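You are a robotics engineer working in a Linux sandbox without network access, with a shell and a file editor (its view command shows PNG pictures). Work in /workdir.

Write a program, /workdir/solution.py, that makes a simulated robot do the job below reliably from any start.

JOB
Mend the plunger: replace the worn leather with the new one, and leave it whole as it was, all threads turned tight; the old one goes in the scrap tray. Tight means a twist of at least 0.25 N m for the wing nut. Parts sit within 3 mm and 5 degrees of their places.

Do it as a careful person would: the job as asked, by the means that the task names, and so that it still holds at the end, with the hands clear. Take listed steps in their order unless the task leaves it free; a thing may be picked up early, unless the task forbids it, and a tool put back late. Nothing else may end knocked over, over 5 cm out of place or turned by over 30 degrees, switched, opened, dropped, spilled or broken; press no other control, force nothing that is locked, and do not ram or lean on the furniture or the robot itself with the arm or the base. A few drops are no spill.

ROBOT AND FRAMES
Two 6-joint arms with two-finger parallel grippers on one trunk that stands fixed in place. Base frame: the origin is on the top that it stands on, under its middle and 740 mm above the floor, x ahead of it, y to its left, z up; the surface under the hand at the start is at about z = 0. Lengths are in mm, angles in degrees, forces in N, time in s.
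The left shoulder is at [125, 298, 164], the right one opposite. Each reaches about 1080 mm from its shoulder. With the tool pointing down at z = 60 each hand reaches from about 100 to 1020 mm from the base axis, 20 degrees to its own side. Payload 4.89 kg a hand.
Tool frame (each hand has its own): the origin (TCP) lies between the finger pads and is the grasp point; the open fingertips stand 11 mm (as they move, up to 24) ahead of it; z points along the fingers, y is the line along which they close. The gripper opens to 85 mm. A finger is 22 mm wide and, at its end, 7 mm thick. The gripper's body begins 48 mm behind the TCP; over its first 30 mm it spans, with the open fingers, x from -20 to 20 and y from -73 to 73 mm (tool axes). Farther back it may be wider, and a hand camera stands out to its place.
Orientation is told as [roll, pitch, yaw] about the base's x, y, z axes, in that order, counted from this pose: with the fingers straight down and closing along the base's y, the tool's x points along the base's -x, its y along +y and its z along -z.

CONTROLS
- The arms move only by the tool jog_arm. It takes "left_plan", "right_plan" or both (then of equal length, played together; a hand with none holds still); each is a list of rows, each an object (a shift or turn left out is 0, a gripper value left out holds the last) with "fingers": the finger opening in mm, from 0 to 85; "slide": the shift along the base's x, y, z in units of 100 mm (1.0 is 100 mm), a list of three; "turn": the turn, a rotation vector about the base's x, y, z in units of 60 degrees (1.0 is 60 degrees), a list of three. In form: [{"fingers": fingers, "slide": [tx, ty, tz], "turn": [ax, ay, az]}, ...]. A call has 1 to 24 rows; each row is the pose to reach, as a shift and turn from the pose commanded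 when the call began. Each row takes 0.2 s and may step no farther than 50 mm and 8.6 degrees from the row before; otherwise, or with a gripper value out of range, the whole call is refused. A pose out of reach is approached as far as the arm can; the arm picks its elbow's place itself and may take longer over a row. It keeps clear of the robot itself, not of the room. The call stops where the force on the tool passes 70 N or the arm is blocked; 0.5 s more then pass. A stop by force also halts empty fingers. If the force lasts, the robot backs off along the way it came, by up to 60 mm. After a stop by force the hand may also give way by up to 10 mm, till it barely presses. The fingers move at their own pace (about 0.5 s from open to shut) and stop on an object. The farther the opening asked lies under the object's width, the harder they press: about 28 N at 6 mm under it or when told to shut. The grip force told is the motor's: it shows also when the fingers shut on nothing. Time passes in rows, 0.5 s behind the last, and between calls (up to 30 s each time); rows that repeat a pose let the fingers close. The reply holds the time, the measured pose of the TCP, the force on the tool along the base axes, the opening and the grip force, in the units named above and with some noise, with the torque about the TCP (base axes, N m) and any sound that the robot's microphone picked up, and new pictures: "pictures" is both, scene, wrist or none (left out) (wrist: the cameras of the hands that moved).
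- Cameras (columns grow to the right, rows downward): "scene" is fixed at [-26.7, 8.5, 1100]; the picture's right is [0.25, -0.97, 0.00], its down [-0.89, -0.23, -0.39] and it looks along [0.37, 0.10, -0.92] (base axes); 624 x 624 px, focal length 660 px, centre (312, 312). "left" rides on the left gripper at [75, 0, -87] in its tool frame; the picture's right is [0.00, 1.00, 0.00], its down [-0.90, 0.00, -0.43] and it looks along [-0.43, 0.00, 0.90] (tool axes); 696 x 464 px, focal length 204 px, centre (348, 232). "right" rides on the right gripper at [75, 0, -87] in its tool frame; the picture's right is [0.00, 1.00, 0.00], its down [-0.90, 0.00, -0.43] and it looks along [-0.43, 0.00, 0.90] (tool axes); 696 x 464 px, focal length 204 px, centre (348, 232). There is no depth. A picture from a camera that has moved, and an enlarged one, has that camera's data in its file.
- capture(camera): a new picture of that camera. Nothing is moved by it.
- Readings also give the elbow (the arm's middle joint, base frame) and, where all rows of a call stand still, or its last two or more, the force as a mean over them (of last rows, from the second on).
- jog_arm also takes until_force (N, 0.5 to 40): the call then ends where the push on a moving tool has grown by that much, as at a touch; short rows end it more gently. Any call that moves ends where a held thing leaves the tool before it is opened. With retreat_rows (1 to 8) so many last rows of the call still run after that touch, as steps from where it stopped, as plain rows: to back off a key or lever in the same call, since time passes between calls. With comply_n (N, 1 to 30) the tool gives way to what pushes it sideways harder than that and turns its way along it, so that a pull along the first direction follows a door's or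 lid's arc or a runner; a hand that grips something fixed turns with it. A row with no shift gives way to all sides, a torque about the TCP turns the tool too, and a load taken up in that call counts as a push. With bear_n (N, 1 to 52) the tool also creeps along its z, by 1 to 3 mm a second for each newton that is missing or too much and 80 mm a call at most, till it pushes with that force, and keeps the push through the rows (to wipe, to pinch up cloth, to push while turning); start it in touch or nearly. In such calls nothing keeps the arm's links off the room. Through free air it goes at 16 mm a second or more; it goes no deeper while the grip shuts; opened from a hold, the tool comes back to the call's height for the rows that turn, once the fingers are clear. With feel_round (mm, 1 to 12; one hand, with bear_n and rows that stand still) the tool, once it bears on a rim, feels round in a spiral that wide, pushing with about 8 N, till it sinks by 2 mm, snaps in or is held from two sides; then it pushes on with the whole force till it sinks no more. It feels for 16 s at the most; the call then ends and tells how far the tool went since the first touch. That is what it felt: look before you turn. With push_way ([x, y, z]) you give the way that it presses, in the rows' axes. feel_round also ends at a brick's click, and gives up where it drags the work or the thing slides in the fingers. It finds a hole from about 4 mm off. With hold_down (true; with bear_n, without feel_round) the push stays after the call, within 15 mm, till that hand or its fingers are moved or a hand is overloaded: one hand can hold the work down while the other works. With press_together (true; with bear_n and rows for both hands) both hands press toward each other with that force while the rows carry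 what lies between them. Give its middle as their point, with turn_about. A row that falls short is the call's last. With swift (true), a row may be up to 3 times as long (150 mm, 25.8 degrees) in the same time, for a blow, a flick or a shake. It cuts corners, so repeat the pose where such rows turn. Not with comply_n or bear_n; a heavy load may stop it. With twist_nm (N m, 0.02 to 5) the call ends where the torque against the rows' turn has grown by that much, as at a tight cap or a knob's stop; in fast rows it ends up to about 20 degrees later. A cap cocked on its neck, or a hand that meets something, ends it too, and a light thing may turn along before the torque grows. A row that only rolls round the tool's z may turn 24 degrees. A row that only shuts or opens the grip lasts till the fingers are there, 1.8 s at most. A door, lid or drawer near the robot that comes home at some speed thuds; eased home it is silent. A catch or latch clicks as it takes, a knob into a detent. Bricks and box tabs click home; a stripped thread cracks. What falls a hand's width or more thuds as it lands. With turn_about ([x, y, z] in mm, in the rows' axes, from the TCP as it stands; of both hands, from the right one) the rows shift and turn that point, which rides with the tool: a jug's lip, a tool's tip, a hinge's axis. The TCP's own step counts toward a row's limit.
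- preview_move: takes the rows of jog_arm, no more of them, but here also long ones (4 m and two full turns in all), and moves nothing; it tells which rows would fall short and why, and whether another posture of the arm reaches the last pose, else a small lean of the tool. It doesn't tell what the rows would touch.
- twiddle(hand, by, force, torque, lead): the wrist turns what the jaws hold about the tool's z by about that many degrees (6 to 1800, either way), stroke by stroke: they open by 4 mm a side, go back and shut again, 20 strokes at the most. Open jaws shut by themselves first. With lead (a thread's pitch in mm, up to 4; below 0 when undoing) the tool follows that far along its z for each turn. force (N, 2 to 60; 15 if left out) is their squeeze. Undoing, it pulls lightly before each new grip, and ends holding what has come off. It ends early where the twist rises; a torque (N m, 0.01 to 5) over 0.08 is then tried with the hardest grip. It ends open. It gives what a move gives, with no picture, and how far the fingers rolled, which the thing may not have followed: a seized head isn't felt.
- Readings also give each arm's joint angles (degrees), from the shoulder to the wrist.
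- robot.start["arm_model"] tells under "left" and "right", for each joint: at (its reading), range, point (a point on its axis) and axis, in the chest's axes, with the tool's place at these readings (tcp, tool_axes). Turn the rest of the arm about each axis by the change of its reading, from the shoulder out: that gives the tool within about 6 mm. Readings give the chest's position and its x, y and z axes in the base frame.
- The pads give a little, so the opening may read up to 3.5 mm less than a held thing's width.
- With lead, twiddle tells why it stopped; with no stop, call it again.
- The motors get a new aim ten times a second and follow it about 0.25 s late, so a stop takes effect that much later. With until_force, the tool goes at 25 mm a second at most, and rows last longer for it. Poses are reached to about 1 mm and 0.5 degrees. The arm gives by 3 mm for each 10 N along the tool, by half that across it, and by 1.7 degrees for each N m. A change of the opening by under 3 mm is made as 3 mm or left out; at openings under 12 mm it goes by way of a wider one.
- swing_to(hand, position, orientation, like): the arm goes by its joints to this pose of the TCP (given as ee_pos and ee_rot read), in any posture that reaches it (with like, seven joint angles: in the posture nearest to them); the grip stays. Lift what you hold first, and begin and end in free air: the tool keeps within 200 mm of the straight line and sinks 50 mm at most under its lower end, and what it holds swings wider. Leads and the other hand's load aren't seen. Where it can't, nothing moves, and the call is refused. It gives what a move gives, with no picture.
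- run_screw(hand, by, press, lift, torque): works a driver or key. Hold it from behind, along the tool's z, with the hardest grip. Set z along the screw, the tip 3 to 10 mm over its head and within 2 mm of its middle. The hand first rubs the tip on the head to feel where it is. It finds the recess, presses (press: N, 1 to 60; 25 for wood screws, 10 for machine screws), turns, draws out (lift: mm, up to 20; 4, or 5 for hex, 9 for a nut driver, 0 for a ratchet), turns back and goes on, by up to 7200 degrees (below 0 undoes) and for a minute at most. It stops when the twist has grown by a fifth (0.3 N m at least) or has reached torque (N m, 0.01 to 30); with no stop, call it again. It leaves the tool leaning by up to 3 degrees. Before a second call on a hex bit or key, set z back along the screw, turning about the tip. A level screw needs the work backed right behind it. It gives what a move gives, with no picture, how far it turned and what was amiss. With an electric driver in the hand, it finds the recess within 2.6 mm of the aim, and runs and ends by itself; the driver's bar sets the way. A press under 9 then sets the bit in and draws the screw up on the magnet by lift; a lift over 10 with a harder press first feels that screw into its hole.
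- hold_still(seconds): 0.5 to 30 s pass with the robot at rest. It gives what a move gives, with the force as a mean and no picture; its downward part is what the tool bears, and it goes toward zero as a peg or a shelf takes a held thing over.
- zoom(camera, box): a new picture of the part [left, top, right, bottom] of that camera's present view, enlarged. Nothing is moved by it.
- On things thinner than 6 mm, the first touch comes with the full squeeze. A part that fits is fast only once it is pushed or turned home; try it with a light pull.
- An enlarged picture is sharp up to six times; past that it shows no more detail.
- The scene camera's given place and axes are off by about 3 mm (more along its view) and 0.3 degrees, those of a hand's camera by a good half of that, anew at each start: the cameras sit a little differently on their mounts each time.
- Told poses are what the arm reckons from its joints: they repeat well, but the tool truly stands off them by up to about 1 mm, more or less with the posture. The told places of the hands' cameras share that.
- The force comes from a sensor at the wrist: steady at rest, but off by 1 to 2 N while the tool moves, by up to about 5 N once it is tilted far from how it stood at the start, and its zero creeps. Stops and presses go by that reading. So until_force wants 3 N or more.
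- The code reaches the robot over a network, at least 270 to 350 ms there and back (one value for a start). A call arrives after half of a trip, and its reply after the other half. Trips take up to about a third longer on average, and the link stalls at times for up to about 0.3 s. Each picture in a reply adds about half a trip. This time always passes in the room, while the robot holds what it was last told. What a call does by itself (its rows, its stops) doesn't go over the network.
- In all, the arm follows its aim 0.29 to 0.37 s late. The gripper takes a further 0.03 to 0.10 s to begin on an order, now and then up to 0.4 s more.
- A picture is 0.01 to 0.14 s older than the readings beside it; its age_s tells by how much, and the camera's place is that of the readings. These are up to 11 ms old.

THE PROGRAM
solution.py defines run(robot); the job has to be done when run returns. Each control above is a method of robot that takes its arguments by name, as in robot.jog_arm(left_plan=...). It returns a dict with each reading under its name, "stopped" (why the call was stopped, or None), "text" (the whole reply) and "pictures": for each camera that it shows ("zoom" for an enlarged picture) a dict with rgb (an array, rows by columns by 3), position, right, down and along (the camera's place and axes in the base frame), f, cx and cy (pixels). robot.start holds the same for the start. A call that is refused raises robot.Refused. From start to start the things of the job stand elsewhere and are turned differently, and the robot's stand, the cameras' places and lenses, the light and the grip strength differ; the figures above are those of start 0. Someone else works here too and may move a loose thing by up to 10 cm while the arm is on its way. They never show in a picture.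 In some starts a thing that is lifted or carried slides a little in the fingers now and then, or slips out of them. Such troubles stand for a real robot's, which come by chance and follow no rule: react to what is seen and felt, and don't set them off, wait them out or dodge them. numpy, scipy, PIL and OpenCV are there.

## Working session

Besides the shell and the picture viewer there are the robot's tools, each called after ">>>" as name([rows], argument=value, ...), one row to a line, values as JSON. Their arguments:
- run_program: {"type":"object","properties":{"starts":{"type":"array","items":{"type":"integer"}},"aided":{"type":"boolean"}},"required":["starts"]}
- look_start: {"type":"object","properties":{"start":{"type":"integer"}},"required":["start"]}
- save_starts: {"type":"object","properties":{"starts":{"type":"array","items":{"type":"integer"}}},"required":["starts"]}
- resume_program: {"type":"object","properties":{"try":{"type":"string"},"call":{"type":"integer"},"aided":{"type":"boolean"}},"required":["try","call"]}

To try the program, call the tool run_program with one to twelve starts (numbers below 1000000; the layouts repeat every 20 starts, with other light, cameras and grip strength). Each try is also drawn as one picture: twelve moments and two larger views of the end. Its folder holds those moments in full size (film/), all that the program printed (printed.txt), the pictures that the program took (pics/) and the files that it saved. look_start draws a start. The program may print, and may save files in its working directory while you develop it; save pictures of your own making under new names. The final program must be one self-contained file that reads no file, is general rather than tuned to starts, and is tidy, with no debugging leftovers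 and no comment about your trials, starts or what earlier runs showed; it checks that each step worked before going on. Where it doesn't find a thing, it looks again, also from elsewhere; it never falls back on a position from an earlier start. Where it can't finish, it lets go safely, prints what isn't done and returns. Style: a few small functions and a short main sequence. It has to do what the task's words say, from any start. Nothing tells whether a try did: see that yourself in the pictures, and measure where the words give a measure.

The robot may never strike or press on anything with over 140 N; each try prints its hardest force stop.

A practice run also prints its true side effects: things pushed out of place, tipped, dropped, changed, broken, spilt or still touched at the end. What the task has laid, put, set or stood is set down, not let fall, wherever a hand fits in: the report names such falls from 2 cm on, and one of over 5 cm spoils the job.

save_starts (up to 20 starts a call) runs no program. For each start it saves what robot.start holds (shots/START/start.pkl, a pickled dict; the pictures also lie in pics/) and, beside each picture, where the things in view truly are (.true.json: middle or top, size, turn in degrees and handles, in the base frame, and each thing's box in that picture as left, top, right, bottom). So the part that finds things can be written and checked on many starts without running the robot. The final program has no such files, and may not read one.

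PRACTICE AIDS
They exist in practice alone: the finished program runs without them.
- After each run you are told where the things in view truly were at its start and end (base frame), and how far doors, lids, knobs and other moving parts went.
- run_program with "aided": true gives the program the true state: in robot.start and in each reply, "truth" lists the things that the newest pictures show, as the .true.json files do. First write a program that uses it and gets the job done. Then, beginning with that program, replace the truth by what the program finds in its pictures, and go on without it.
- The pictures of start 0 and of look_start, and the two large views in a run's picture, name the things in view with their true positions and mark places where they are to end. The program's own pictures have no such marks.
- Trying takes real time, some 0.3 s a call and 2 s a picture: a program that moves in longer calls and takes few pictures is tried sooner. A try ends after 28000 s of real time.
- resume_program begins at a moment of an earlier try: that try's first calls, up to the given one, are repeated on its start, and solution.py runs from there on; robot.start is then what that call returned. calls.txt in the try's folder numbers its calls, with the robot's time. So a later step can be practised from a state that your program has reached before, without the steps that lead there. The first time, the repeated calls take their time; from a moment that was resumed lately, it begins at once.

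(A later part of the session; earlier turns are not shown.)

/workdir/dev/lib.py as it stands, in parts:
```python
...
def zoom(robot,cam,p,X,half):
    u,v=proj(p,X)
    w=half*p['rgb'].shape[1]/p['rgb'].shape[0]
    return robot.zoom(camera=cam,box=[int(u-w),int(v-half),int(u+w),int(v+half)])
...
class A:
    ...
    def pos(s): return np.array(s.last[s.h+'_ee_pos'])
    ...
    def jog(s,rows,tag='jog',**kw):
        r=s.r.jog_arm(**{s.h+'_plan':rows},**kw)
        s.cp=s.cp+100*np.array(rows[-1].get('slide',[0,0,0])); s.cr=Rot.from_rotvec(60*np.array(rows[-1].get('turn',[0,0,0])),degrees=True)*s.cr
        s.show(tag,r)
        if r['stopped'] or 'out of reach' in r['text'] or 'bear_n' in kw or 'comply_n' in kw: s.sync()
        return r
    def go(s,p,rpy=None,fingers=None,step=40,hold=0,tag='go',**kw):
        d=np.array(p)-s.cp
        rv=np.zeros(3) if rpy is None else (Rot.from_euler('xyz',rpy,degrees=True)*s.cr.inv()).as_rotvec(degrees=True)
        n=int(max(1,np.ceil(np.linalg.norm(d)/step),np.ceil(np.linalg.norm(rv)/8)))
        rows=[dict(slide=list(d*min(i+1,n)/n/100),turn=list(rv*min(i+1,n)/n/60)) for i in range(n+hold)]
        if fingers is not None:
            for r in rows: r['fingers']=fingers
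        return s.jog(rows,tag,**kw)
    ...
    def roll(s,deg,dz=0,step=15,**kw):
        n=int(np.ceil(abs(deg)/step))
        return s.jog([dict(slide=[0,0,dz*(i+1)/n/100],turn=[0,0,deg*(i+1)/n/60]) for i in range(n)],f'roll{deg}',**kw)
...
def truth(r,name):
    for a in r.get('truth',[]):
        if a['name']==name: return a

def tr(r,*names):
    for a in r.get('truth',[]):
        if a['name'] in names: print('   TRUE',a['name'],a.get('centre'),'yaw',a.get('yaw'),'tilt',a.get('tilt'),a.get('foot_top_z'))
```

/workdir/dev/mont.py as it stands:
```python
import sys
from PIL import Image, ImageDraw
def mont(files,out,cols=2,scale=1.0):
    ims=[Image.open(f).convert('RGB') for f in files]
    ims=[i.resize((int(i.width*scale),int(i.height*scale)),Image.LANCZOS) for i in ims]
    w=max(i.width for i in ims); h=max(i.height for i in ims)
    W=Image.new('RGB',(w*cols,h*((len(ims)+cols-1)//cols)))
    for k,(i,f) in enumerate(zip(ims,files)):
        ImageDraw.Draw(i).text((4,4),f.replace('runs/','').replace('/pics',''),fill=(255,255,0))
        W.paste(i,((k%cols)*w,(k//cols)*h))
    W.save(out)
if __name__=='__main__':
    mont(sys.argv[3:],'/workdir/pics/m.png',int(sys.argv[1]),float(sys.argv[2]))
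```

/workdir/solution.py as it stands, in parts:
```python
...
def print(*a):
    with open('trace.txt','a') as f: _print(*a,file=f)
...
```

```bash
cd /workdir && cat dev/lib.py > solution.py && cat >> solution.py <<'E'

def run(robot):
    a=A(robot,'right'); p0=a.pos().copy()
    def check(tag):
        a.go([p0[0],p0[1],p0[2]+9],step=3,hold=2,tag='lift')
        r=robot.zoom(camera='right',box=[198,120,498,320]); print(tag); tr(r,'worn leather','follower plate')
        w=truth(r,'worn leather'); 
        a.go(p0,step=3,hold=1,tag='down')
        return w['centre'][2]<106
    if check('plain'): return
    a.jog([{}]*6,'press',bear_n=15)
    print(a.last['right_torque'])
    for i in range(4):
        a.jog([dict(turn=[0,0,k*2/60]) for k in range(1,6)]+[dict(turn=[0,0,10/60])]*2,'twist',bear_n=15); print(a.last['right_torque'])
    if check('twisted'): return
    a.jog([{}]*6,'press',bear_n=30)
    for i in range(4):
        a.jog([dict(turn=[0,0,-k*2/60]) for k in range(1,6)]+[dict(turn=[0,0,-10/60])]*2,'twist',bear_n=30); print(a.last['right_torque'])
    if check('twisted hard'): return
E
```

```text
(no output)
```

>>> resume_program(try="014_start2", call=76, aided=true)

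```text
start 2: the program ran to its end; ended at 193 s after 11 calls; force stops 0; side effects: wp plate is still touched; picture: runs/015_start2/film.png
truly, at the start (base frame, mm): new leather middle [321.0, -54.0, 9.0], turned 50.0 degrees; follower plate middle [205.0, 0.0, 119.0], turned -90.0 degrees; wing nut middle [205.0, 0.0, 138.0], turned -90.0 degrees; worn leather middle [205.0, 0.0, 103.0], turned -90.0 degrees; scrap top [185.0, 240.0, 4.0], turned -90.0 degrees; leaflet middle [540.0, -28.0, 133.0], turned -77.0 degrees; scrap tray middle [185.0, 240.0, 14.0], turned -90.0 degrees
truly, at the end (base frame, mm): new leather middle [321.0, -54.0, 9.0], turned 50.0 degrees; follower plate middle [205.0, -1.0, 119.0], turned -51.0 degrees; wing nut middle [305.0, 110.0, 12.0], turned -87.0 degrees; worn leather middle [205.0, -1.0, 103.0], turned -51.0 degrees; scrap top [185.0, 240.0, 4.0], turned -90.0 degrees; scrap tray middle [185.0, 240.0, 14.0], turned -90.0 degrees; leaflet middle [540.0, -28.0, 133.0], turned -77.0 degrees
lift t=174.5 p=[204.8,-0.7,149.5] yaw=-0.3 F=[0.7,-0.6,-2.0] Tz=-0.01 gap=24.8 g=26.7 
plain
   TRUE follower plate [205.0, -1.0, 128.0] yaw -90.0 tilt 0 [120.0, 135.0]
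   TRUE worn leather [205.0, -1.0, 112.0] yaw -90.0 tilt 0 [103.0, 120.0]
down t=176.9 p=[204.8,-0.3,140.9] yaw=-0.3 F=[1.2,0.2,-0.7] Tz=0.01 gap=24.8 g=26.5 
press t=179.1 p=[205.1,-0.4,139.9] yaw=-0.3 F=[-1.5,-3.8,15.5] Tz=-0.02 gap=24.8 g=26.8 
[-0.09, 0.2, -0.02]
twist t=181.5 p=[205.7,0.1,139.6] yaw=9.6 F=[-1.4,0.2,14.3] Tz=-0.12 gap=24.8 g=27.2 
[-0.06, 0.13, -0.12]
twist t=183.9 p=[205.7,0.4,139.6] yaw=19.5 F=[1.7,0.5,10.7] Tz=-0.1 gap=24.8 g=27.1 
[0.21, 0.12, -0.1]
twist t=186.3 p=[205.7,0.4,139.5] yaw=29.6 F=[1.1,0.2,13.9] Tz=-0.11 gap=24.8 g=27.1 
[-0.09, 0.02, -0.11]
twist t=188.7 p=[205.7,0.4,139.5] yaw=39.4 F=[1.2,0.1,13.2] Tz=-0.11 gap=24.8 g=27.2 
[0.14, 0.13, -0.11]
lift t=190.9 p=[204.5,-0.3,142.4] yaw=39.6 F=[2.0,3.6,-3.4] Tz=0.0 gap=24.8 g=27.5 
twisted
   TRUE follower plate [205.0, -1.0, 121.0] yaw -51.0 tilt 0 [113.0, 129.0]
   TRUE worn leather [205.0, -1.0, 103.0] yaw -51.0 tilt 0 [94.0, 112.0]
down t=193.2 p=[204.9,-0.4,139.8] yaw=39.6 F=[-1.2,0.2,14.8] Tz=0.02 gap=24.8 g=27.0
```

```bash
cd /workdir && cat dev/lib.py > solution.py && cat >> solution.py <<'E'

def run(robot):
    a=A(robot,'right'); p0=a.pos().copy()
    def check(tag):
        a.go([p0[0],p0[1],p0[2]+9],step=3,hold=2,tag='lift')
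        r=robot.zoom(camera='right',box=[198,120,498,320]); print(tag); tr(r,'worn leather','follower plate')
        w=truth(r,'worn leather'); 
        a.go(p0,step=3,hold=1,tag='down')
        return w['centre'][2]<106
    for d in (4,7,11):
        a.go(p0-[0,0,d],step=2,hold=3,tag='press'); print(a.last['right_torque'])
        if check(f'pressed {d}'): return
    for d in (4,7,11):
        a.go(p0-[0,0,d],step=2,hold=3,tag='press'); print(a.last['right_torque'])
        a.roll(20,step=4); print(a.last['right_torque'])
        a.roll(-20,step=4); print(a.last['right_torque'])
        if check(f'twisted {d}'): return
E
```

```text
(no output)
```

>>> resume_program(try="014_start2", call=76, aided=true)

```text
start 2: the program ran to its end; ended at 179 s after 4 calls; force stops 0; side effects: wp plate is still touched; picture: runs/016_start2/film.png
truly, at the start (base frame, mm): new leather middle [321.0, -54.0, 9.0], turned 50.0 degrees; follower plate middle [205.0, 0.0, 119.0], turned -90.0 degrees; wing nut middle [205.0, 0.0, 138.0], turned -90.0 degrees; worn leather middle [205.0, 0.0, 103.0], turned -90.0 degrees; scrap top [185.0, 240.0, 4.0], turned -90.0 degrees; leaflet middle [540.0, -28.0, 133.0], turned -77.0 degrees; scrap tray middle [185.0, 240.0, 14.0], turned -90.0 degrees
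truly, at the end (base frame, mm): new leather middle [321.0, -54.0, 9.0], turned 50.0 degrees; follower plate middle [205.0, -1.0, 119.0], turned -90.0 degrees; wing nut middle [305.0, 110.0, 12.0], turned -87.0 degrees; worn leather middle [205.0, -1.0, 103.0], turned -90.0 degrees; scrap top [185.0, 240.0, 4.0], turned -90.0 degrees; scrap tray middle [185.0, 240.0, 14.0], turned -90.0 degrees; leaflet middle [540.0, -28.0, 133.0], turned -77.0 degrees
press t=174.5 p=[205.0,-0.3,140.3] yaw=-0.3 F=[-0.8,-2.8,9.5] Tz=-0.01 gap=24.8 g=26.7 
[0.03, 0.12, -0.01]
lift t=176.9 p=[205.0,-0.3,149.8] yaw=-0.3 F=[1.1,0.2,-2.1] Tz=0.0 gap=24.8 g=26.8 
pressed 4
   TRUE follower plate [205.0, -1.0, 128.0] yaw -90.0 tilt 0 [121.0, 136.0]
   TRUE worn leather [205.0, -1.0, 103.0] yaw -90.0 tilt 0 [94.0, 112.0]
down t=179.3 p=[204.8,-0.4,141.0] yaw=-0.3 F=[0.6,-0.3,-1.5] Tz=0.01 gap=24.8 g=27.4
```

```bash
cd /workdir && cat dev/lib.py > solution.py && cat >> solution.py <<'E'

def run(robot):
    a=A(robot,'right'); p0=a.pos().copy()
    def check(tag):
        a.go([p0[0],p0[1],p0[2]+9],step=3,hold=2,tag='lift')
        r=robot.zoom(camera='right',box=[198,120,498,320]); print(tag); tr(r,'worn leather')
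        w=truth(r,'worn leather'); 
        a.go(p0,step=3,hold=1,tag='down')
        return w['centre'][2]<106
    check('plain')
    for d in (1.5,2.2,3,4,5.5,7,11):
        a.go(p0-[0,0,d],step=2,hold=3,tag='press')
        if check(f'pressed {d}'): break
    a.go(p0-[0,0,7],step=2,hold=3,tag='press'); check('again')
E
grep -n . runs/014_start10/calls.txt | sed -n 74,86p | tr '\n' ';'
```

```text
74:74 174.2 s jog_arm;75:75 174.5 s zoom;76:76 176.3 s jog_arm;77:77 178.2 s jog_arm;78:78 179.5 s jog_arm;79:79 179.9 s zoom;80:80 182.0 s jog_arm;81:81 183.6 s jog_arm;82:82 185.8 s jog_arm;83:83 187.1 s jog_arm;84:84 187.4 s zoom;85:85 189.4 s jog_arm;86:86 189.8 s zoom;
```

>>> resume_program(try="014_start2", call=76, aided=true)

```text
start 2: the program ran to its end; ended at 197 s after 15 calls; force stops 0; side effects: wp plate is still touched; picture: runs/017_start2/film.png
truly, at the start (base frame, mm): new leather middle [321.0, -54.0, 9.0], turned 50.0 degrees; follower plate middle [205.0, 0.0, 119.0], turned -90.0 degrees; wing nut middle [205.0, 0.0, 138.0], turned -90.0 degrees; worn leather middle [205.0, 0.0, 103.0], turned -90.0 degrees; scrap top [185.0, 240.0, 4.0], turned -90.0 degrees; leaflet middle [540.0, -28.0, 133.0], turned -77.0 degrees; scrap tray middle [185.0, 240.0, 14.0], turned -90.0 degrees
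truly, at the end (base frame, mm): new leather middle [321.0, -54.0, 9.0], turned 50.0 degrees; follower plate middle [205.0, -1.0, 119.0], turned -90.0 degrees; wing nut middle [305.0, 110.0, 12.0], turned -87.0 degrees; worn leather middle [205.0, -1.0, 103.0], turned -90.0 degrees; scrap top [185.0, 240.0, 4.0], turned -90.0 degrees; scrap tray middle [185.0, 240.0, 14.0], turned -90.0 degrees; leaflet middle [540.0, -28.0, 133.0], turned -77.0 degrees
lift t=174.5 p=[204.8,-0.7,149.6] yaw=-0.3 F=[0.6,-0.4,-2.0] Tz=-0.01 gap=24.8 g=26.7 
plain
   TRUE worn leather [205.0, -1.0, 112.0] yaw -90.0 tilt 0 [103.0, 121.0]
down t=176.9 p=[204.8,-0.3,140.8] yaw=-0.3 F=[1.2,0.3,-1.1] Tz=0.01 gap=24.8 g=26.5 
press t=178.7 p=[204.8,-0.2,140.4] yaw=-0.3 F=[0.9,-0.1,2.3] Tz=0.02 gap=24.8 g=27.1 
lift t=180.9 p=[205.0,-0.4,149.9] yaw=-0.3 F=[0.4,0.3,-2.4] Tz=-0.01 gap=24.8 g=27.0 
pressed 1.5
   TRUE worn leather [205.0, -1.0, 112.0] yaw -90.0 tilt 0 [103.0, 121.0]
down t=183.2 p=[204.8,-0.3,140.4] yaw=-0.3 F=[0.7,-0.3,-1.3] Tz=0.01 gap=24.8 g=26.9 
press t=185.2 p=[204.8,-0.3,140.3] yaw=-0.3 F=[-0.3,-1.2,4.6] Tz=-0.01 gap=24.8 g=27.1 
lift t=187.4 p=[204.9,-0.1,149.5] yaw=-0.3 F=[0.5,0.1,-2.5] Tz=0.0 gap=24.8 g=26.8 
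pressed 2.2
   TRUE worn leather [205.0, -1.0, 103.0] yaw -90.0 tilt 0 [94.0, 112.0]
down t=189.7 p=[205.1,-0.3,140.9] yaw=-0.3 F=[0.2,0.4,-1.3] Tz=0.02 gap=24.8 g=26.3 
press t=192.1 p=[205.0,-0.1,139.7] yaw=-0.3 F=[-2.1,-3.5,15.1] Tz=-0.01 gap=24.8 g=26.8 
lift t=194.7 p=[204.9,-0.4,149.7] yaw=-0.3 F=[0.3,0.3,-2.3] Tz=0.0 gap=24.8 g=26.7 
again
   TRUE worn leather [205.0, -1.0, 112.0] yaw -90.0 tilt 0 [104.0, 121.0]
down t=197.0 p=[204.9,-0.3,140.9] yaw=-0.3 F=[0.0,0.3,-1.4] Tz=0.01 gap=24.8 g=26.9
```

```bash
cd /workdir && cat dev/lib.py > solution.py && cat >> solution.py <<'E'

def run(robot):
    a=A(robot,'right'); p0=a.pos().copy()
    def check(tag):
        a.go([p0[0],p0[1],p0[2]+9],step=3,hold=2,tag='lift')
        r=robot.zoom(camera='right',box=[198,120,498,320]); print(tag); tr(r,'worn leather')
        w=truth(r,'worn leather'); 
        a.go(p0,step=3,hold=1,tag='down')
        return w['centre'][2]<106
    check('plain')
    for d in (1.5,2.2,3,4,5.5,7,11):
        a.go(p0-[0,0,d],step=2,hold=3,tag='press')
        if check(f'pressed {d}'): break
    a.go(p0-[0,0,7],step=2,hold=3,tag='press'); check('again')
    for d in (7,12):
        a.go(p0-[0,0,d],step=2,hold=3,tag='press')
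        a.roll(20,step=4); print(a.last['right_torque'])
        a.roll(-20,step=4); print(a.last['right_torque'])
        if check(f'twisted {d}'): break
    else: return
    check('plain again')
    a.go(p0-[0,0,7],step=2,hold=3,tag='press'); check('pressed again')
E
```

```text
(no output)
```

>>> resume_program(try="014_start10", call=81, aided=true)

```text
start 10: the program ran to its end; ended at 233 s after 28 calls; force stops 0; side effects: wp plate is still touched; picture: runs/018_start10/film.png
truly, at the start (base frame, mm): new leather middle [179.0, -77.0, 9.0], turned 18.0 degrees; follower plate middle [255.0, 50.0, 119.0], turned -90.0 degrees; wing nut middle [255.0, 50.0, 138.0], turned -90.0 degrees; worn leather middle [255.0, 50.0, 103.0], turned -90.0 degrees; scrap top [235.0, 290.0, 4.0], turned -90.0 degrees; leaflet middle [541.0, 53.0, 133.0], turned -99.0 degrees; scrap tray middle [235.0, 290.0, 14.0], turned -90.0 degrees
truly, at the end (base frame, mm): new leather middle [179.0, -77.0, 9.0], turned 18.0 degrees; follower plate middle [255.0, 50.0, 120.0], turned -91.0 degrees; wing nut middle [291.0, 175.0, 12.0], turned -89.0 degrees; worn leather middle [256.0, 50.0, 103.0], turned -90.0 degrees; scrap top [235.0, 290.0, 4.0], turned -90.0 degrees; scrap tray middle [235.0, 290.0, 14.0], turned -90.0 degrees; leaflet middle [541.0, 53.0, 133.0], turned -99.0 degrees
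lift t=185.7 p=[254.2,49.9,149.9] yaw=0.0 F=[0.4,0.2,-1.5] Tz=-0.02 gap=24.7 g=37.7 
plain
   TRUE worn leather [255.0, 50.0, 112.0] yaw -90.0 tilt 0 [103.0, 121.0]
down t=188.1 p=[254.5,50.1,140.5] yaw=0.0 F=[0.4,0.4,-0.6] Tz=0.0 gap=24.7 g=37.5 
press t=189.9 p=[254.5,50.2,140.3] yaw=0.0 F=[0.3,0.4,2.5] Tz=-0.01 gap=24.7 g=37.7 
lift t=192.3 p=[254.9,50.1,149.6] yaw=0.0 F=[0.0,0.1,-1.3] Tz=-0.02 gap=24.7 g=37.4 
pressed 1.5
   TRUE worn leather [256.0, 50.0, 112.0] yaw -90.0 tilt 0 [103.0, 121.0]
down t=194.7 p=[254.8,50.0,140.5] yaw=0.0 F=[0.1,0.3,-1.1] Tz=0.0 gap=24.7 g=37.9 
press t=196.7 p=[254.8,50.0,140.2] yaw=0.0 F=[-0.8,-0.7,3.7] Tz=0.01 gap=24.7 g=37.9 
lift t=199.0 p=[254.6,50.0,149.8] yaw=0.0 F=[0.3,0.5,-1.5] Tz=-0.01 gap=24.7 g=38.0 
pressed 2.2
   TRUE worn leather [255.0, 50.0, 103.0] yaw -90.0 tilt 0 [94.0, 112.0]
down t=201.3 p=[254.7,49.8,140.7] yaw=0.0 F=[0.0,0.1,-0.4] Tz=-0.01 gap=24.7 g=38.0 
press t=203.8 p=[254.6,50.0,139.9] yaw=0.0 F=[-1.8,-3.8,14.3] Tz=0.02 gap=24.7 g=37.5 
lift t=206.4 p=[254.6,49.9,149.4] yaw=0.0 F=[-0.3,0.0,-1.1] Tz=-0.03 gap=24.7 g=37.3 
again
   TRUE worn leather [255.0, 50.0, 103.0] yaw -90.0 tilt 0 [94.0, 112.0]
down t=208.8 p=[254.7,49.8,140.7] yaw=0.0 F=[0.1,0.4,-0.2] Tz=0.0 gap=24.7 g=37.8 
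press t=211.3 p=[254.6,49.7,139.7] yaw=0.0 F=[-2.6,-3.2,14.7] Tz=-0.01 gap=24.7 g=37.5 
roll20 t=213.3 p=[254.7,50.0,139.5] yaw=19.7 F=[-2.7,-3.5,15.3] Tz=-0.14 gap=24.7 g=37.3 
[-0.17, 0.03, -0.14]
roll-20 t=215.3 p=[255.1,49.9,139.5] yaw=0.2 F=[-2.2,-3.1,15.5] Tz=0.14 gap=24.7 g=37.9 
[-0.15, 0.1, 0.14]
lift t=218.0 p=[255.0,49.8,149.4] yaw=-0.1 F=[-0.2,0.7,-0.9] Tz=0.0 gap=24.7 g=37.9 
twisted 7
   TRUE worn leather [256.0, 50.0, 103.0] yaw -90.0 tilt 0 [94.0, 112.0]
down t=220.3 p=[254.8,49.8,140.6] yaw=-0.1 F=[0.4,-0.1,-0.2] Tz=-0.03 gap=24.7 g=37.9 
lift t=222.4 p=[254.7,49.8,149.8] yaw=-0.1 F=[0.3,0.3,-1.1] Tz=-0.04 gap=24.7 g=37.7 
plain again
   TRUE worn leather [256.0, 50.0, 103.0] yaw -90.0 tilt 0 [94.0, 112.0]
down t=224.8 p=[254.6,49.7,140.6] yaw=-0.1 F=[0.1,0.5,-0.6] Tz=-0.02 gap=24.7 g=38.0 
press t=227.3 p=[254.7,49.7,139.5] yaw=-0.1 F=[-2.8,-3.8,15.1] Tz=0.01 gap=24.7 g=37.4 
lift t=229.9 p=[254.5,49.5,149.9] yaw=-0.1 F=[0.4,0.4,-1.4] Tz=-0.03 gap=24.7 g=37.8 
pressed again
   TRUE worn leather [256.0, 50.0, 103.0] yaw -90.0 tilt 0 [94.0, 112.0]
down t=232.4 p=[254.5,49.7,140.6] yaw=-0.1 F=[0.4,0.2,-0.3] Tz=-0.01 gap=24.7 g=38.1
```

```bash
cd /workdir && cat > dev/data.py <<'E'
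import json,glob,numpy as np
from PIL import Image
def entries(run):
    L=json.load(open(f'/workdir/runs/{run}/log.json')); F=sorted(glob.glob(f'/workdir/runs/{run}/pics/*_zoom.png'))
    for e,f in zip(L,F): e['file']=f; e['run']=run
    return L[:len(F)]
def load(f):
    j=json.load(open(f[:-4]+'.json'))
    p={k:(np.array(v) if isinstance(v,list) else v) for k,v in j.items()}
    p['rgb']=np.array(Image.open(f).convert('RGB')); return p
RUNS=['012_start0','013_start3','013_start7']+[f'014_start{s}' for s in (1,2,4,5,6,8,9,10)]
def tagged(tag,runs=RUNS): return [e for r in runs for e in entries(r) if e['tag']==tag]
if __name__=='__main__':
    import sys,mont
    fs=[e['file'] for t in sys.argv[3:] for e in tagged(t)]
    mont.mont(fs,'/workdir/pics/m.png',int(sys.argv[1]),float(sys.argv[2])); print(len(fs))
E
cat runs/014_start1/pics/006_zoom.json; cd dev; python data.py 3 0.75 'high wing nut'
```

```text
{"position": [183.6, -38.9, 467.2], "right": [-0.0001, 1.0, -0.0014], "down": [0.9028, 0.0007, 0.4301], "along": [0.4301, -0.0013, -0.9028], "f": 204.9, "cx": 348.0, "cy": 233.0, "age_s": 0.098}8
```

View /workdir/pics/m.png

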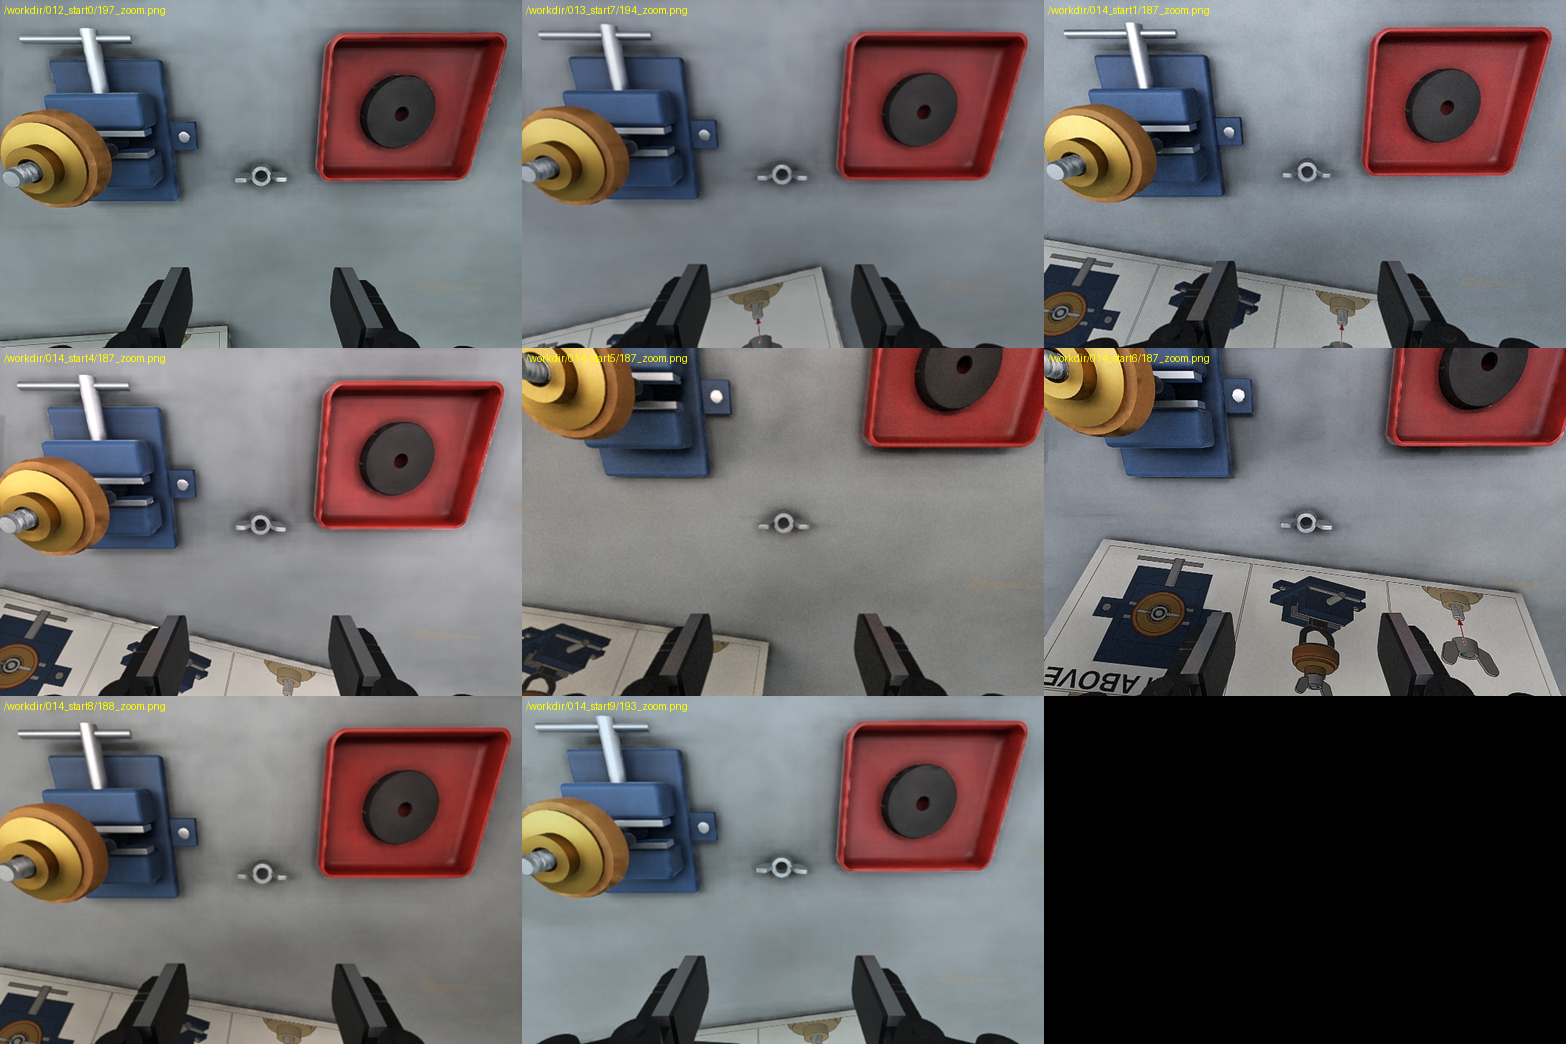

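```bash
cd /workdir/dev && python - <<'E'
from data import *
import mont
E=entries('014_start6')
print([(i,e['tag']) for i,e in enumerate(E)])
pick=lambda t,k=0:[e for e in E if e['tag']==t][k]['file']
mont.mont([pick('plunger',1),pick('plunger',3),pick('held wing nut lifted',0),pick('held wing nut at stud'),pick('near wing nut'),pick('held follower plate at stud'),pick('held new leather at stud'),pick('held worn leather lifted'),pick('near new leather'),pick('near follower plate'),pick('new on stud'),pick('done')],'/workdir/pics/m.png',3,0.8)
E
```

```text
[(0, 'survey'), (1, 'plunger'), (2, 'plunger'), (3, 'plunger'), (4, 'plunger'), (5, 'loosened'), (6, 'held wing nut lifted'), (7, 'held wing nut over spot'), (8, 'laid wing nut'), (9, 'plate on stud'), (10, 'held follower plate lifted'), (11, 'held follower plate over spot'), (12, 'laid follower plate'), (13, 'worn on stud'), (14, 'held worn leather lifted'), (15, 'tray'), (16, 'held worn leather lifted'), (17, 'held worn leather over spot'), (18, 'laid worn leather'), (19, 'bare'), (20, 'high new leather'), (21, 'near new leather'), (22, 'held new leather lifted'), (23, 'held new leather over stud'), (24, 'held new leather at stud'), (25, 'new on stud'), (26, 'high follower plate'), (27, 'near follower plate'), (28, 'held follower plate lifted'), (29, 'held follower plate over stud'), (30, 'held follower plate at stud'), (31, 'plate on new'), (32, 'high wing nut'), (33, 'near wing nut'), (34, 'held wing nut lifted'), (35, 'held wing nut over stud'), (36, 'held wing nut at stud'), (37, 'done')]
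```

View /workdir/pics/m.png

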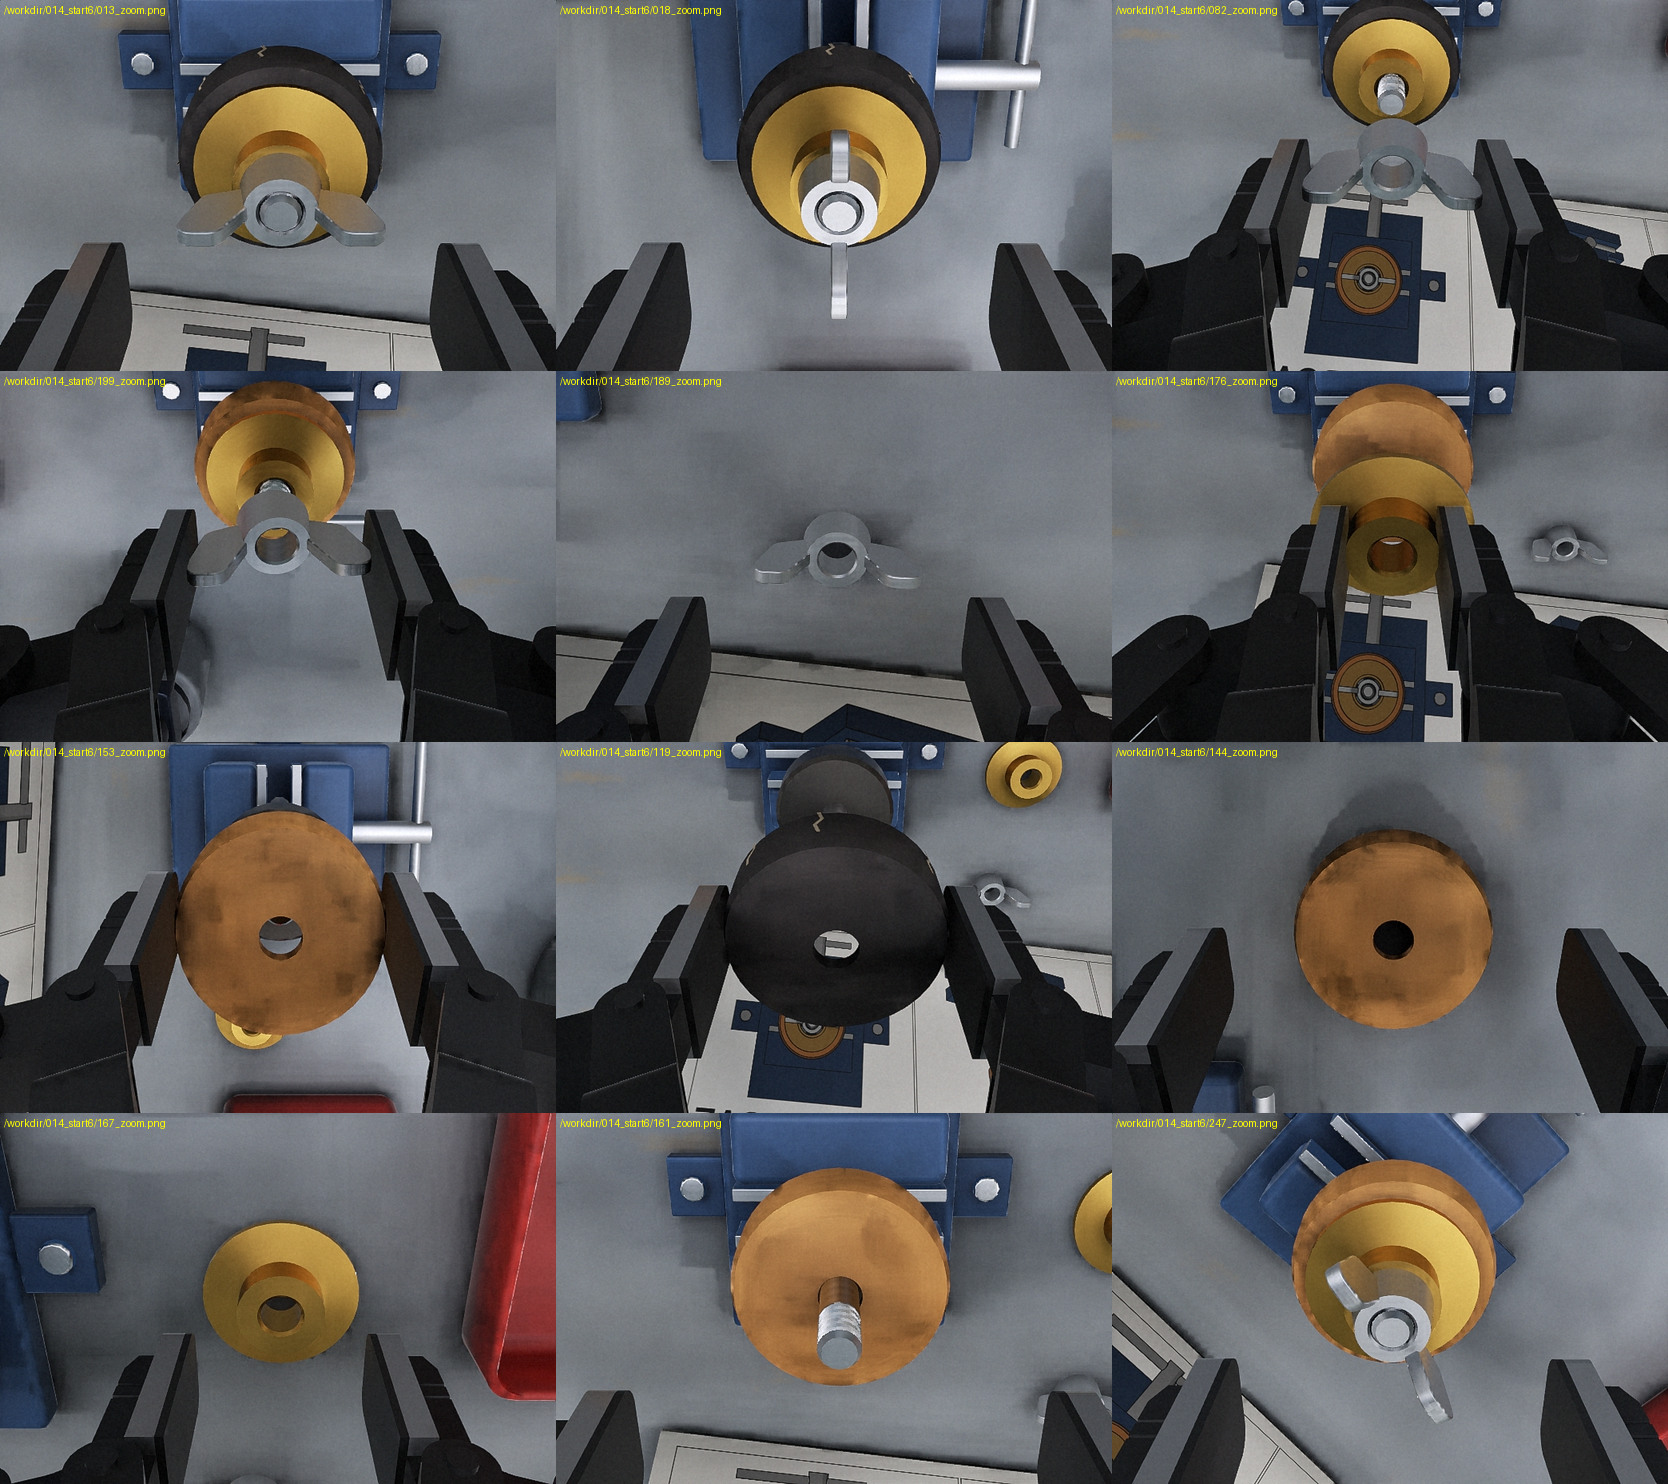

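```bash
cd /workdir/dev && cat > geo.py <<'E'
import numpy as np, cv2
from scipy.spatial.transform import Rotation as Rot
from scipy.optimize import minimize
from data import *
np.set_printoptions(precision=2,suppress=True,linewidth=200)
DOWN=np.diag([-1.,1,-1])
def feat(rgb,s=1.0,c=1.0):
    im=cv2.GaussianBlur(np.sqrt(rgb.astype(np.float32)*255),(0,0),s)
    gx,gy=cv2.Sobel(im,-1,1,0,scale=1/8),cv2.Sobel(im,-1,0,1,scale=1/8)
    a,b,t=(gx*gx-gy*gy).sum(2),(2*gx*gy).sum(2),(gx*gx+gy*gy).sum(2)
    return np.dstack([a,b])/(cv2.GaussianBlur(t,(0,0),2.5*s)+t*.5+c*c*3)[...,None]
def proj(p,X,off=0):
    d=(X-p['position']-off)@np.array([p['right'],p['down'],p['along']]).T
    return np.array([p['cx']-.5,p['cy']-.5])+p['f']*d[...,:2]/d[...,2:]
A=np.linspace(0,2*np.pi,120,endpoint=False)
def ringscore(p,F,c,r,z,off=0,front=False):
    P=lambda a:np.c_[c[0]+r*np.cos(a),c[1]+r*np.sin(a),np.full(len(a),z)]
    u=proj(p,P(A),off); t=proj(p,P(A+.01),off)-u; t/=np.linalg.norm(t,axis=1,keepdims=True)
    f=cv2.remap(F,u[None].astype(np.float32),None,cv2.INTER_LINEAR)[0]
    s=f[:,0]*(t[:,1]**2-t[:,0]**2)-f[:,1]*2*t[:,0]*t[:,1]
    if front: s=s[(np.c_[np.cos(A),np.sin(A)]*(p['position']-P(A))[:,:2]).sum(1)>0]
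    return s.mean()
def toolR(e): return Rot.from_euler('xyz',e['rot'],degrees=True).as_matrix()@DOWN
def calib(run,r=23.5,z=114,free=False):
    E=tagged('plunger',[run]); P=[load(e['file']) for e in E]; c=E[0]['truth']['wing nut']['centre']
    x=np.array([c[0],c[1],0,0,0.]+([r,z] if free else []))
    for s in (4,2,1):
        F=[feat(p['rgb'],s) for p in P]
        fn=lambda x:-np.mean([ringscore(p,f,x[:2],*(x[5:] if free else (r,z)),toolR(e)@x[2:5]) for p,f,e in zip(P,F,E)])
        x=minimize(fn,x,method='Nelder-Mead',options=dict(initial_simplex=np.vstack([x,x+np.eye(len(x))*s*.3]),maxfev=1500,xatol=.005,fatol=1e-5)).x
    return x,c,fn(x)
if __name__=='__main__':
    for r in RUNS: print(r,*calib(r,free=True))
E
time python geo.py
```

```text
012_start0 [254.52  49.43   3.45  -0.98  -3.37  23.75 114.64] [255.0, 50.0, 138.0] -0.8930975677564941
013_start3 [304.7  -98.14  -1.13   0.52  -0.59  23.5  116.97] [305.0, -100.0, 138.0] -0.8609926105684924
013_start7 [ 305.82 -101.62   -0.03    0.73    0.46   23.49  114.37] [305.0, -100.0, 138.0] -0.8660537106610495
014_start1 [303.07 -49.2   -0.23  -0.61  -0.06  23.36 113.83] [305.0, -50.0, 138.0] -0.9036838922826828
014_start2 [203.54   0.73   1.46   0.04   0.42  23.3  114.95] [205.0, 0.0, 138.0] -0.8308089467798332
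014_start4 [ 305.99 -149.47    1.8     0.99   -2.74   23.72  114.37] [305.0, -150.0, 138.0] -0.8469271738084259
014_start5 [ 204.4  -100.65    0.26   -0.38    0.84   23.46  114.8 ] [205.0, -100.0, 138.0] -0.8616691329075525
014_start6 [206.83 -99.83  -1.24  -0.52   0.44  23.67 113.75] [205.0, -100.0, 138.0] -0.9093234292178793
014_start8 [256.39  50.45   0.74   0.05   0.8   23.81 113.62] [255.0, 50.0, 138.0] -0.8208343520773779
014_start9 [254.23 -98.71  -2.35   1.76   0.06  23.58 114.3 ] [255.0, -100.0, 138.0] -0.8394343172435652
014_start10 [253.71  50.39   0.79  -0.95   0.39  24.11 114.6 ] [255.0, 50.0, 138.0] -0.6081089149196454
real	0m9.703s
user	0m8.449s
sys	0m0.442s
```

```bash
cd /workdir/dev && cat > geo2.py <<'E'
from geo import *
for run in RUNS:
    E=tagged('plunger',[run])+tagged('loosened',[run])+tagged('plate on stud',[run]); c=E[0]['truth']['wing nut']['centre']; out=[]
    for e in E:
        p=load(e['file']); x=np.array([c[0],c[1],114.])
        for s in (6,3,1.5,1):
            F=feat(p['rgb'],s)
            fn=lambda x:-ringscore(p,F,x[:2],23.5,x[2])
            x=minimize(fn,x,method='Nelder-Mead',options=dict(initial_simplex=np.vstack([x,x+np.eye(3)*s*.2]),xatol=.005,fatol=1e-5)).x
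        out.append(f"{e['rot'][2]:4.0f}:{x[0]-c[0]:5.1f}{x[1]-c[1]:5.1f}{x[2]-114:5.1f}")
    print(run[4:].ljust(8),' |'.join(out))
E
python geo2.py; for s in 1 6 9; do grep -E '^(undo|do) ' ../runs/014_start$s/trace.txt | sed -n '3p;16p' | cut -c1-110; grep OFFSET ../runs/014_start$s/trace.txt | sed -n '1p;3p;5p' | tr '\n' ' '; echo; done
```

```text
start0      0:  0.5  0.1  6.2 |   0:  2.1  0.4 -0.8 |-180: -3.1 -1.5 -1.1 |  90: -1.5  2.0 -0.9 | 150: -3.4  0.1 -1.1 |  -0:  2.3  0.1 -1.1
start3      0: -1.4  1.5  2.3 |   0: -1.4  1.2  2.4 |-180:  0.9  2.4  2.6 |  90:  0.2  0.7  2.3 | 150:  0.9  1.5  2.4 |   0: -1.2  1.3  2.4
start7      0: -0.6 -2.4  6.7 |   0:  0.1 -2.3  3.5 |-180:  0.8 -1.0  0.9 |  90:  1.7 -1.6  0.6 | 150:  1.2 -0.9  0.7 |   0:  0.7 -2.2  0.7
start1      0: -3.4  1.4  5.7 |   0: -2.5  1.4  1.5 |-180: -2.1  0.2 -1.1 |  90: -2.6  0.4  1.4 |-180: -1.9  0.2 -1.5 |  -0: -1.7  1.4 -1.4
start2      0:  0.7  0.7 -0.4 |   0:  0.7  0.5 -0.1 |-180: -3.4  0.8  0.2 |  90: -1.6  2.0  3.2 |-180: -3.5  0.9 -0.1 |  -0:  0.6  0.9 -0.5
start4      0:  0.8 -0.7  5.6 |   0:  1.2 -0.2  2.1 |-180:  0.1  1.5 -0.6 |  90:  2.0  1.7 -0.8 | 180: -0.2  1.4 -0.9 |   0:  2.4 -0.6 -1.0
start5      0: -0.2 -0.4  1.5 |   0: -0.2 -0.2  1.3 | 180: -0.9 -0.9  1.5 |  90: -1.1 -0.3  1.4 |-180: -0.8 -0.9  1.4 |   0: -0.3 -0.3  1.0
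start6      0:  0.1  0.8  1.5 |   0:  0.1  0.6  1.2 | 180:  3.6 -0.4  1.5 |  90:  1.4 -1.6  1.3 | 180:  3.7 -0.3  1.3 |  -0:  0.2  0.9  1.4
start8      0:  1.1  0.5  3.0 |   0:  1.1  0.4  2.7 | 180:  1.6  0.6  3.0 |  90:  1.5  0.0  2.4 |-180:  1.8  0.9  2.5 |  -0:  0.9  0.4  2.6
start9      0: -4.9 -0.6  7.6 |   0: -4.1 -0.2  3.5 | 180:  1.8  2.9  0.9 |  90:  1.2 -1.3  1.0 |-180:  1.6  2.9  0.7 |  -0: -3.3 -0.6  0.6
start10     0: -1.7  1.3  1.9 |   0: -1.5  1.3  1.8 |-180: -0.9 -0.5  2.2 |  90: -2.3  0.2  1.8 |-180: -1.0 -0.5  2.3 |   0: -2.0  1.3  3.0
undo t=65.9 p=[304.6,-50.3,159.6] r=[0.0,0.1,90.3] F=[-2.8,0.7,-4.8] Tz=-0.01 gap=46.8 g=30.1
do t=357.7 p=[304.3,-50.2,164.1] r=[-0.1,-0.1,-0.2] F=[-0.2,0.0,2.9] Tz=0.05 gap=46.8 g=29.9
   OFFSET [  0.    0.4 -18.6]    OFFSET [  0.4   0.5 -21.1]    OFFSET [  0.1   0.3 -13.7] 
undo t=63.7 p=[205.2,-100.0,159.8] r=[-0.2,-0.1,88.9] F=[0.7,0.6,-6.5] Tz=-0.04 gap=46.8 g=24.0
do t=346.2 p=[204.9,-99.9,163.7] r=[-0.2,-0.1,0.7] F=[0.2,7.2,1.6] Tz=0.03 gap=46.8 g=23.9
   OFFSET [  0.1  -0.1 -19.1]    OFFSET [  0.2   0.1 -21.4]    OFFSET [  0.4   0.  -14. ] 
undo t=65.2 p=[254.9,-100.2,159.6] r=[-0.2,0.0,90.0] F=[-0.3,0.7,-6.3] Tz=-0.01 gap=46.8 g=44.0
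do t=363.4 p=[254.5,-100.1,163.5] r=[0.4,0.1,-0.2] F=[-4.1,2.9,-0.7] Tz=0.04 gap=46.8 g=44.1
   OFFSET [  0.2   0.2 -18.4]    OFFSET [  0.3   0.3 -22.1]    OFFSET [  0.3   0.1 -15. ] 
```

```bash
cd /workdir/dev && cat > geo3.py <<'E'
from geo import *
import pickle
def cal(run):
    E=tagged('plunger',[run])+tagged('loosened',[run])+tagged('plate on stud',[run]); P=[load(e['file']) for e in E]; c=E[0]['truth']['wing nut']['centre']
    best=None
    for dz in (-3,0,3):
      x=np.array([c[0],c[1],0,0,dz])
      for s in (5,2.5,1.2):
        F=[feat(p['rgb'],s) for p in P]
        fn=lambda x:-np.mean([ringscore(p,f,x[:2],23.5,114,toolR(e)@x[2:5])+.5*ringscore(p,f,x[:2],23.5,112,toolR(e)@x[2:5],True)*(s<2) for p,f,e in zip(P,F,E)])
        x=minimize(fn,x,method='Nelder-Mead',options=dict(initial_simplex=np.vstack([x,x+np.eye(len(x))*s*.3]),maxfev=600,xatol=.01,fatol=1e-4)).x
      if best is None or fn(x)<best[0]: best=(fn(x),x)
    return best[1]
C={r:cal(r) for r in RUNS}; pickle.dump(C,open('cal.pkl','wb'))
for r in C: print(r,C[r])
rs=np.arange(3,32,.25); zs=np.arange(88,155,.5); ims=[]
for tag in ('plunger','plate on stud','worn on stud','bare','new on stud'):
    M=np.zeros((len(zs),len(rs))); n=0
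    for e in tagged(tag,['012_start0','014_start1','014_start4','014_start5','014_start9'])[:8]:
        p=load(e['file']); F=feat(p['rgb'],1); x=C[e['run']]; o=toolR(e)@x[2:5]; n+=1
        M+=np.array([[ringscore(p,F,x[:2],r,z,o,True) for r in rs] for z in zs])
    M/=n
    from scipy.ndimage import maximum_filter
    pk=np.argwhere((M==maximum_filter(M,(7,7)))&(M>.35))
    print(tag,sorted([(rs[j],zs[i],round(M[i,j],2)) for i,j in pk],key=lambda t:t[1]).__repr__().replace('np.float64',''))
E
time python geo3.py
```

```text
012_start0 [254.52  49.38   3.01  -0.92  -1.41]
013_start3 [304.74 -98.21  -0.88   0.45   2.04]
013_start7 [ 305.87 -101.58    0.33    0.72    0.27]
014_start1 [303.12 -49.2    0.46  -0.61  -1.78]
014_start2 [203.45   0.82   2.43   0.06  -0.64]
014_start4 [ 306.04 -149.55    1.46    0.97   -1.24]
014_start5 [ 204.38 -100.62    0.77   -0.33    0.72]
014_start6 [206.92 -99.79  -1.52  -0.54   1.  ]
014_start8 [256.44  50.56   0.12   0.13   1.93]
014_start9 [254.24 -98.76  -2.17   1.76   0.28]
014_start10 [253.6   50.37   0.11  -0.91   1.47]
plunger [((29.0), (93.5), (0.8)), ((27.5), (109.0), (0.78)), ((23.5), (113.5), (1.07)), ((12.5), (116.0), (0.93)), ((9.75), (119.0), (0.38)), ((12.5), (125.5), (0.85)), ((10.5), (126.0), (0.89)), ((5.75), (137.5), (0.97)), ((9.0), (137.5), (0.98)), ((4.0), (139.5), (1.02)), ((8.0), (143.5), (0.37))]
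plate on stud [((29.0), (94.0), (0.73)), ((4.5), (97.0), (0.36)), ((6.25), (101.0), (0.38)), ((27.5), (109.0), (0.85)), ((23.5), (113.5), (1.02)), ((12.5), (116.0), (0.91)), ((5.0), (124.0), (0.9)), ((27.5), (125.5), (0.4)), ((12.5), (126.0), (0.7)), ((6.75), (127.5), (0.68)), ((5.0), (138.0), (0.69)), ((3.75), (139.0), (0.58))]
worn on stud [((28.5), (91.0), (0.56)), ((3.0), (104.5), (0.39)), ((27.25), (108.0), (0.61)), ((5.25), (109.5), (0.56)), ((5.0), (123.5), (0.97)), ((5.25), (129.0), (0.37)), ((5.0), (137.5), (0.68)), ((3.75), (139.0), (0.57))]
bare [((24.5), (89.5), (0.73)), ((21.5), (94.0), (0.37)), ((3.25), (102.5), (0.35)), ((24.5), (105.5), (0.79)), ((22.75), (107.0), (0.93)), ((5.0), (107.5), (0.61)), ((26.0), (119.0), (0.38)), ((5.0), (123.5), (0.98)), ((5.25), (138.5), (0.72)), ((4.0), (139.5), (0.92))]
new on stud [((29.0), (92.5), (0.64)), ((3.0), (104.0), (0.4)), ((27.25), (107.5), (0.62)), ((5.75), (110.5), (0.64)), ((5.0), (123.5), (0.93)), ((5.0), (137.5), (0.71)), ((4.0), (139.5), (0.7))]
real	1m41.525s
user	1m39.408s
sys	0m0.533s
```

```bash
cd /workdir/dev && cat > geo4.py <<'E'
from geo import *
import pickle
from scipy.ndimage import maximum_filter
C=pickle.load(open('cal.pkl','rb'))
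rs=np.arange(3,32,.25); zs=np.arange(88,155,.5)
for tag in ('plunger','plate on stud','worn on stud','bare','new on stud'):
    M=np.zeros((len(zs),len(rs))); n=0
    for e in tagged(tag,['012_start0','014_start1','014_start4','014_start5','014_start9'])[-4:]:
        p=load(e['file']); F=feat(p['rgb'],1); x=C[e['run']]; o=toolR(e)@x[2:5]; n+=1
        M+=np.array([[ringscore(p,F,x[:2],r,z,o) for r in rs] for z in zs])
    M/=n
    pk=np.argwhere((M==maximum_filter(M,(7,7)))&(M>.4))
    print(tag,[(float(rs[j]),float(zs[i]),round(float(M[i,j]),2)) for i,j in pk])
import cv2
ims=[]
for tag,run,k in (('new on stud','014_start9',0),('worn on stud','014_start9',0),('plunger','014_start9',1),('plunger','014_start9',3)):
    e=tagged(tag,[run])[k]; p=load(e['file']); x=C[run]; o=toolR(e)@x[2:5]
    im=cv2.resize((255*(p['rgb']/255.)**.7).astype(np.uint8),None,fx=2,fy=2,interpolation=cv2.INTER_CUBIC)
    for r,z in ((29,94),(27.5,109),(26,111),(5.5,111)) if tag!='plunger' else ((23.5,114),(12.5,116),(12.5,126),(10.5,126),(9,138),(5.75,138),(4,140)):
        for u in proj(p,np.c_[x[0]+r*np.cos(A),x[1]+r*np.sin(A),A*0+z],o)[::3]: cv2.circle(im,tuple(int(v) for v in u*2+.5),1,(0,255,0),-1)
    if tag=='plunger' and k==1:
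        for r in range(10,26,5):
            for z in range(125,156,5): cv2.circle(im,tuple(int(v) for v in proj(p,np.array([x[0]-2.2,x[1]+r,z]),o)*2+.5),2,(255,0,0),-1)
    ims.append(im[60:860,340:1050])
Image.fromarray(np.vstack([np.hstack(ims[:2]),np.hstack(ims[2:])])).save('/workdir/pics/m.png')
E
time python geo4.py
```

```text
plunger [(27.5, 109.0, 0.63), (23.75, 113.5, 0.77), (12.5, 115.5, 0.4), (10.5, 125.5, 0.45), (12.5, 125.5, 0.43), (9.0, 137.5, 0.75), (6.0, 138.0, 0.73), (4.0, 139.5, 0.83), (7.5, 141.5, 0.42)]
plate on stud [(27.5, 109.0, 0.84), (23.5, 114.0, 0.91), (12.5, 116.0, 0.42), (5.0, 124.0, 0.5), (6.75, 126.0, 0.42), (12.5, 126.0, 0.61), (5.0, 138.0, 0.83), (4.0, 139.5, 0.67)]
worn on stud [(27.5, 109.0, 0.65), (5.25, 124.0, 0.52), (5.0, 138.0, 0.8), (4.0, 139.5, 0.64)]
bare [(24.5, 105.0, 0.92), (23.0, 108.0, 0.72), (5.0, 123.5, 0.51), (5.0, 137.5, 0.86), (4.0, 139.5, 0.86)]
new on stud [(27.5, 109.5, 0.65), (5.0, 123.5, 0.51), (5.0, 137.5, 0.8), (4.0, 139.5, 0.73)]
real	0m31.859s
user	0m31.080s
sys	0m0.207s
```

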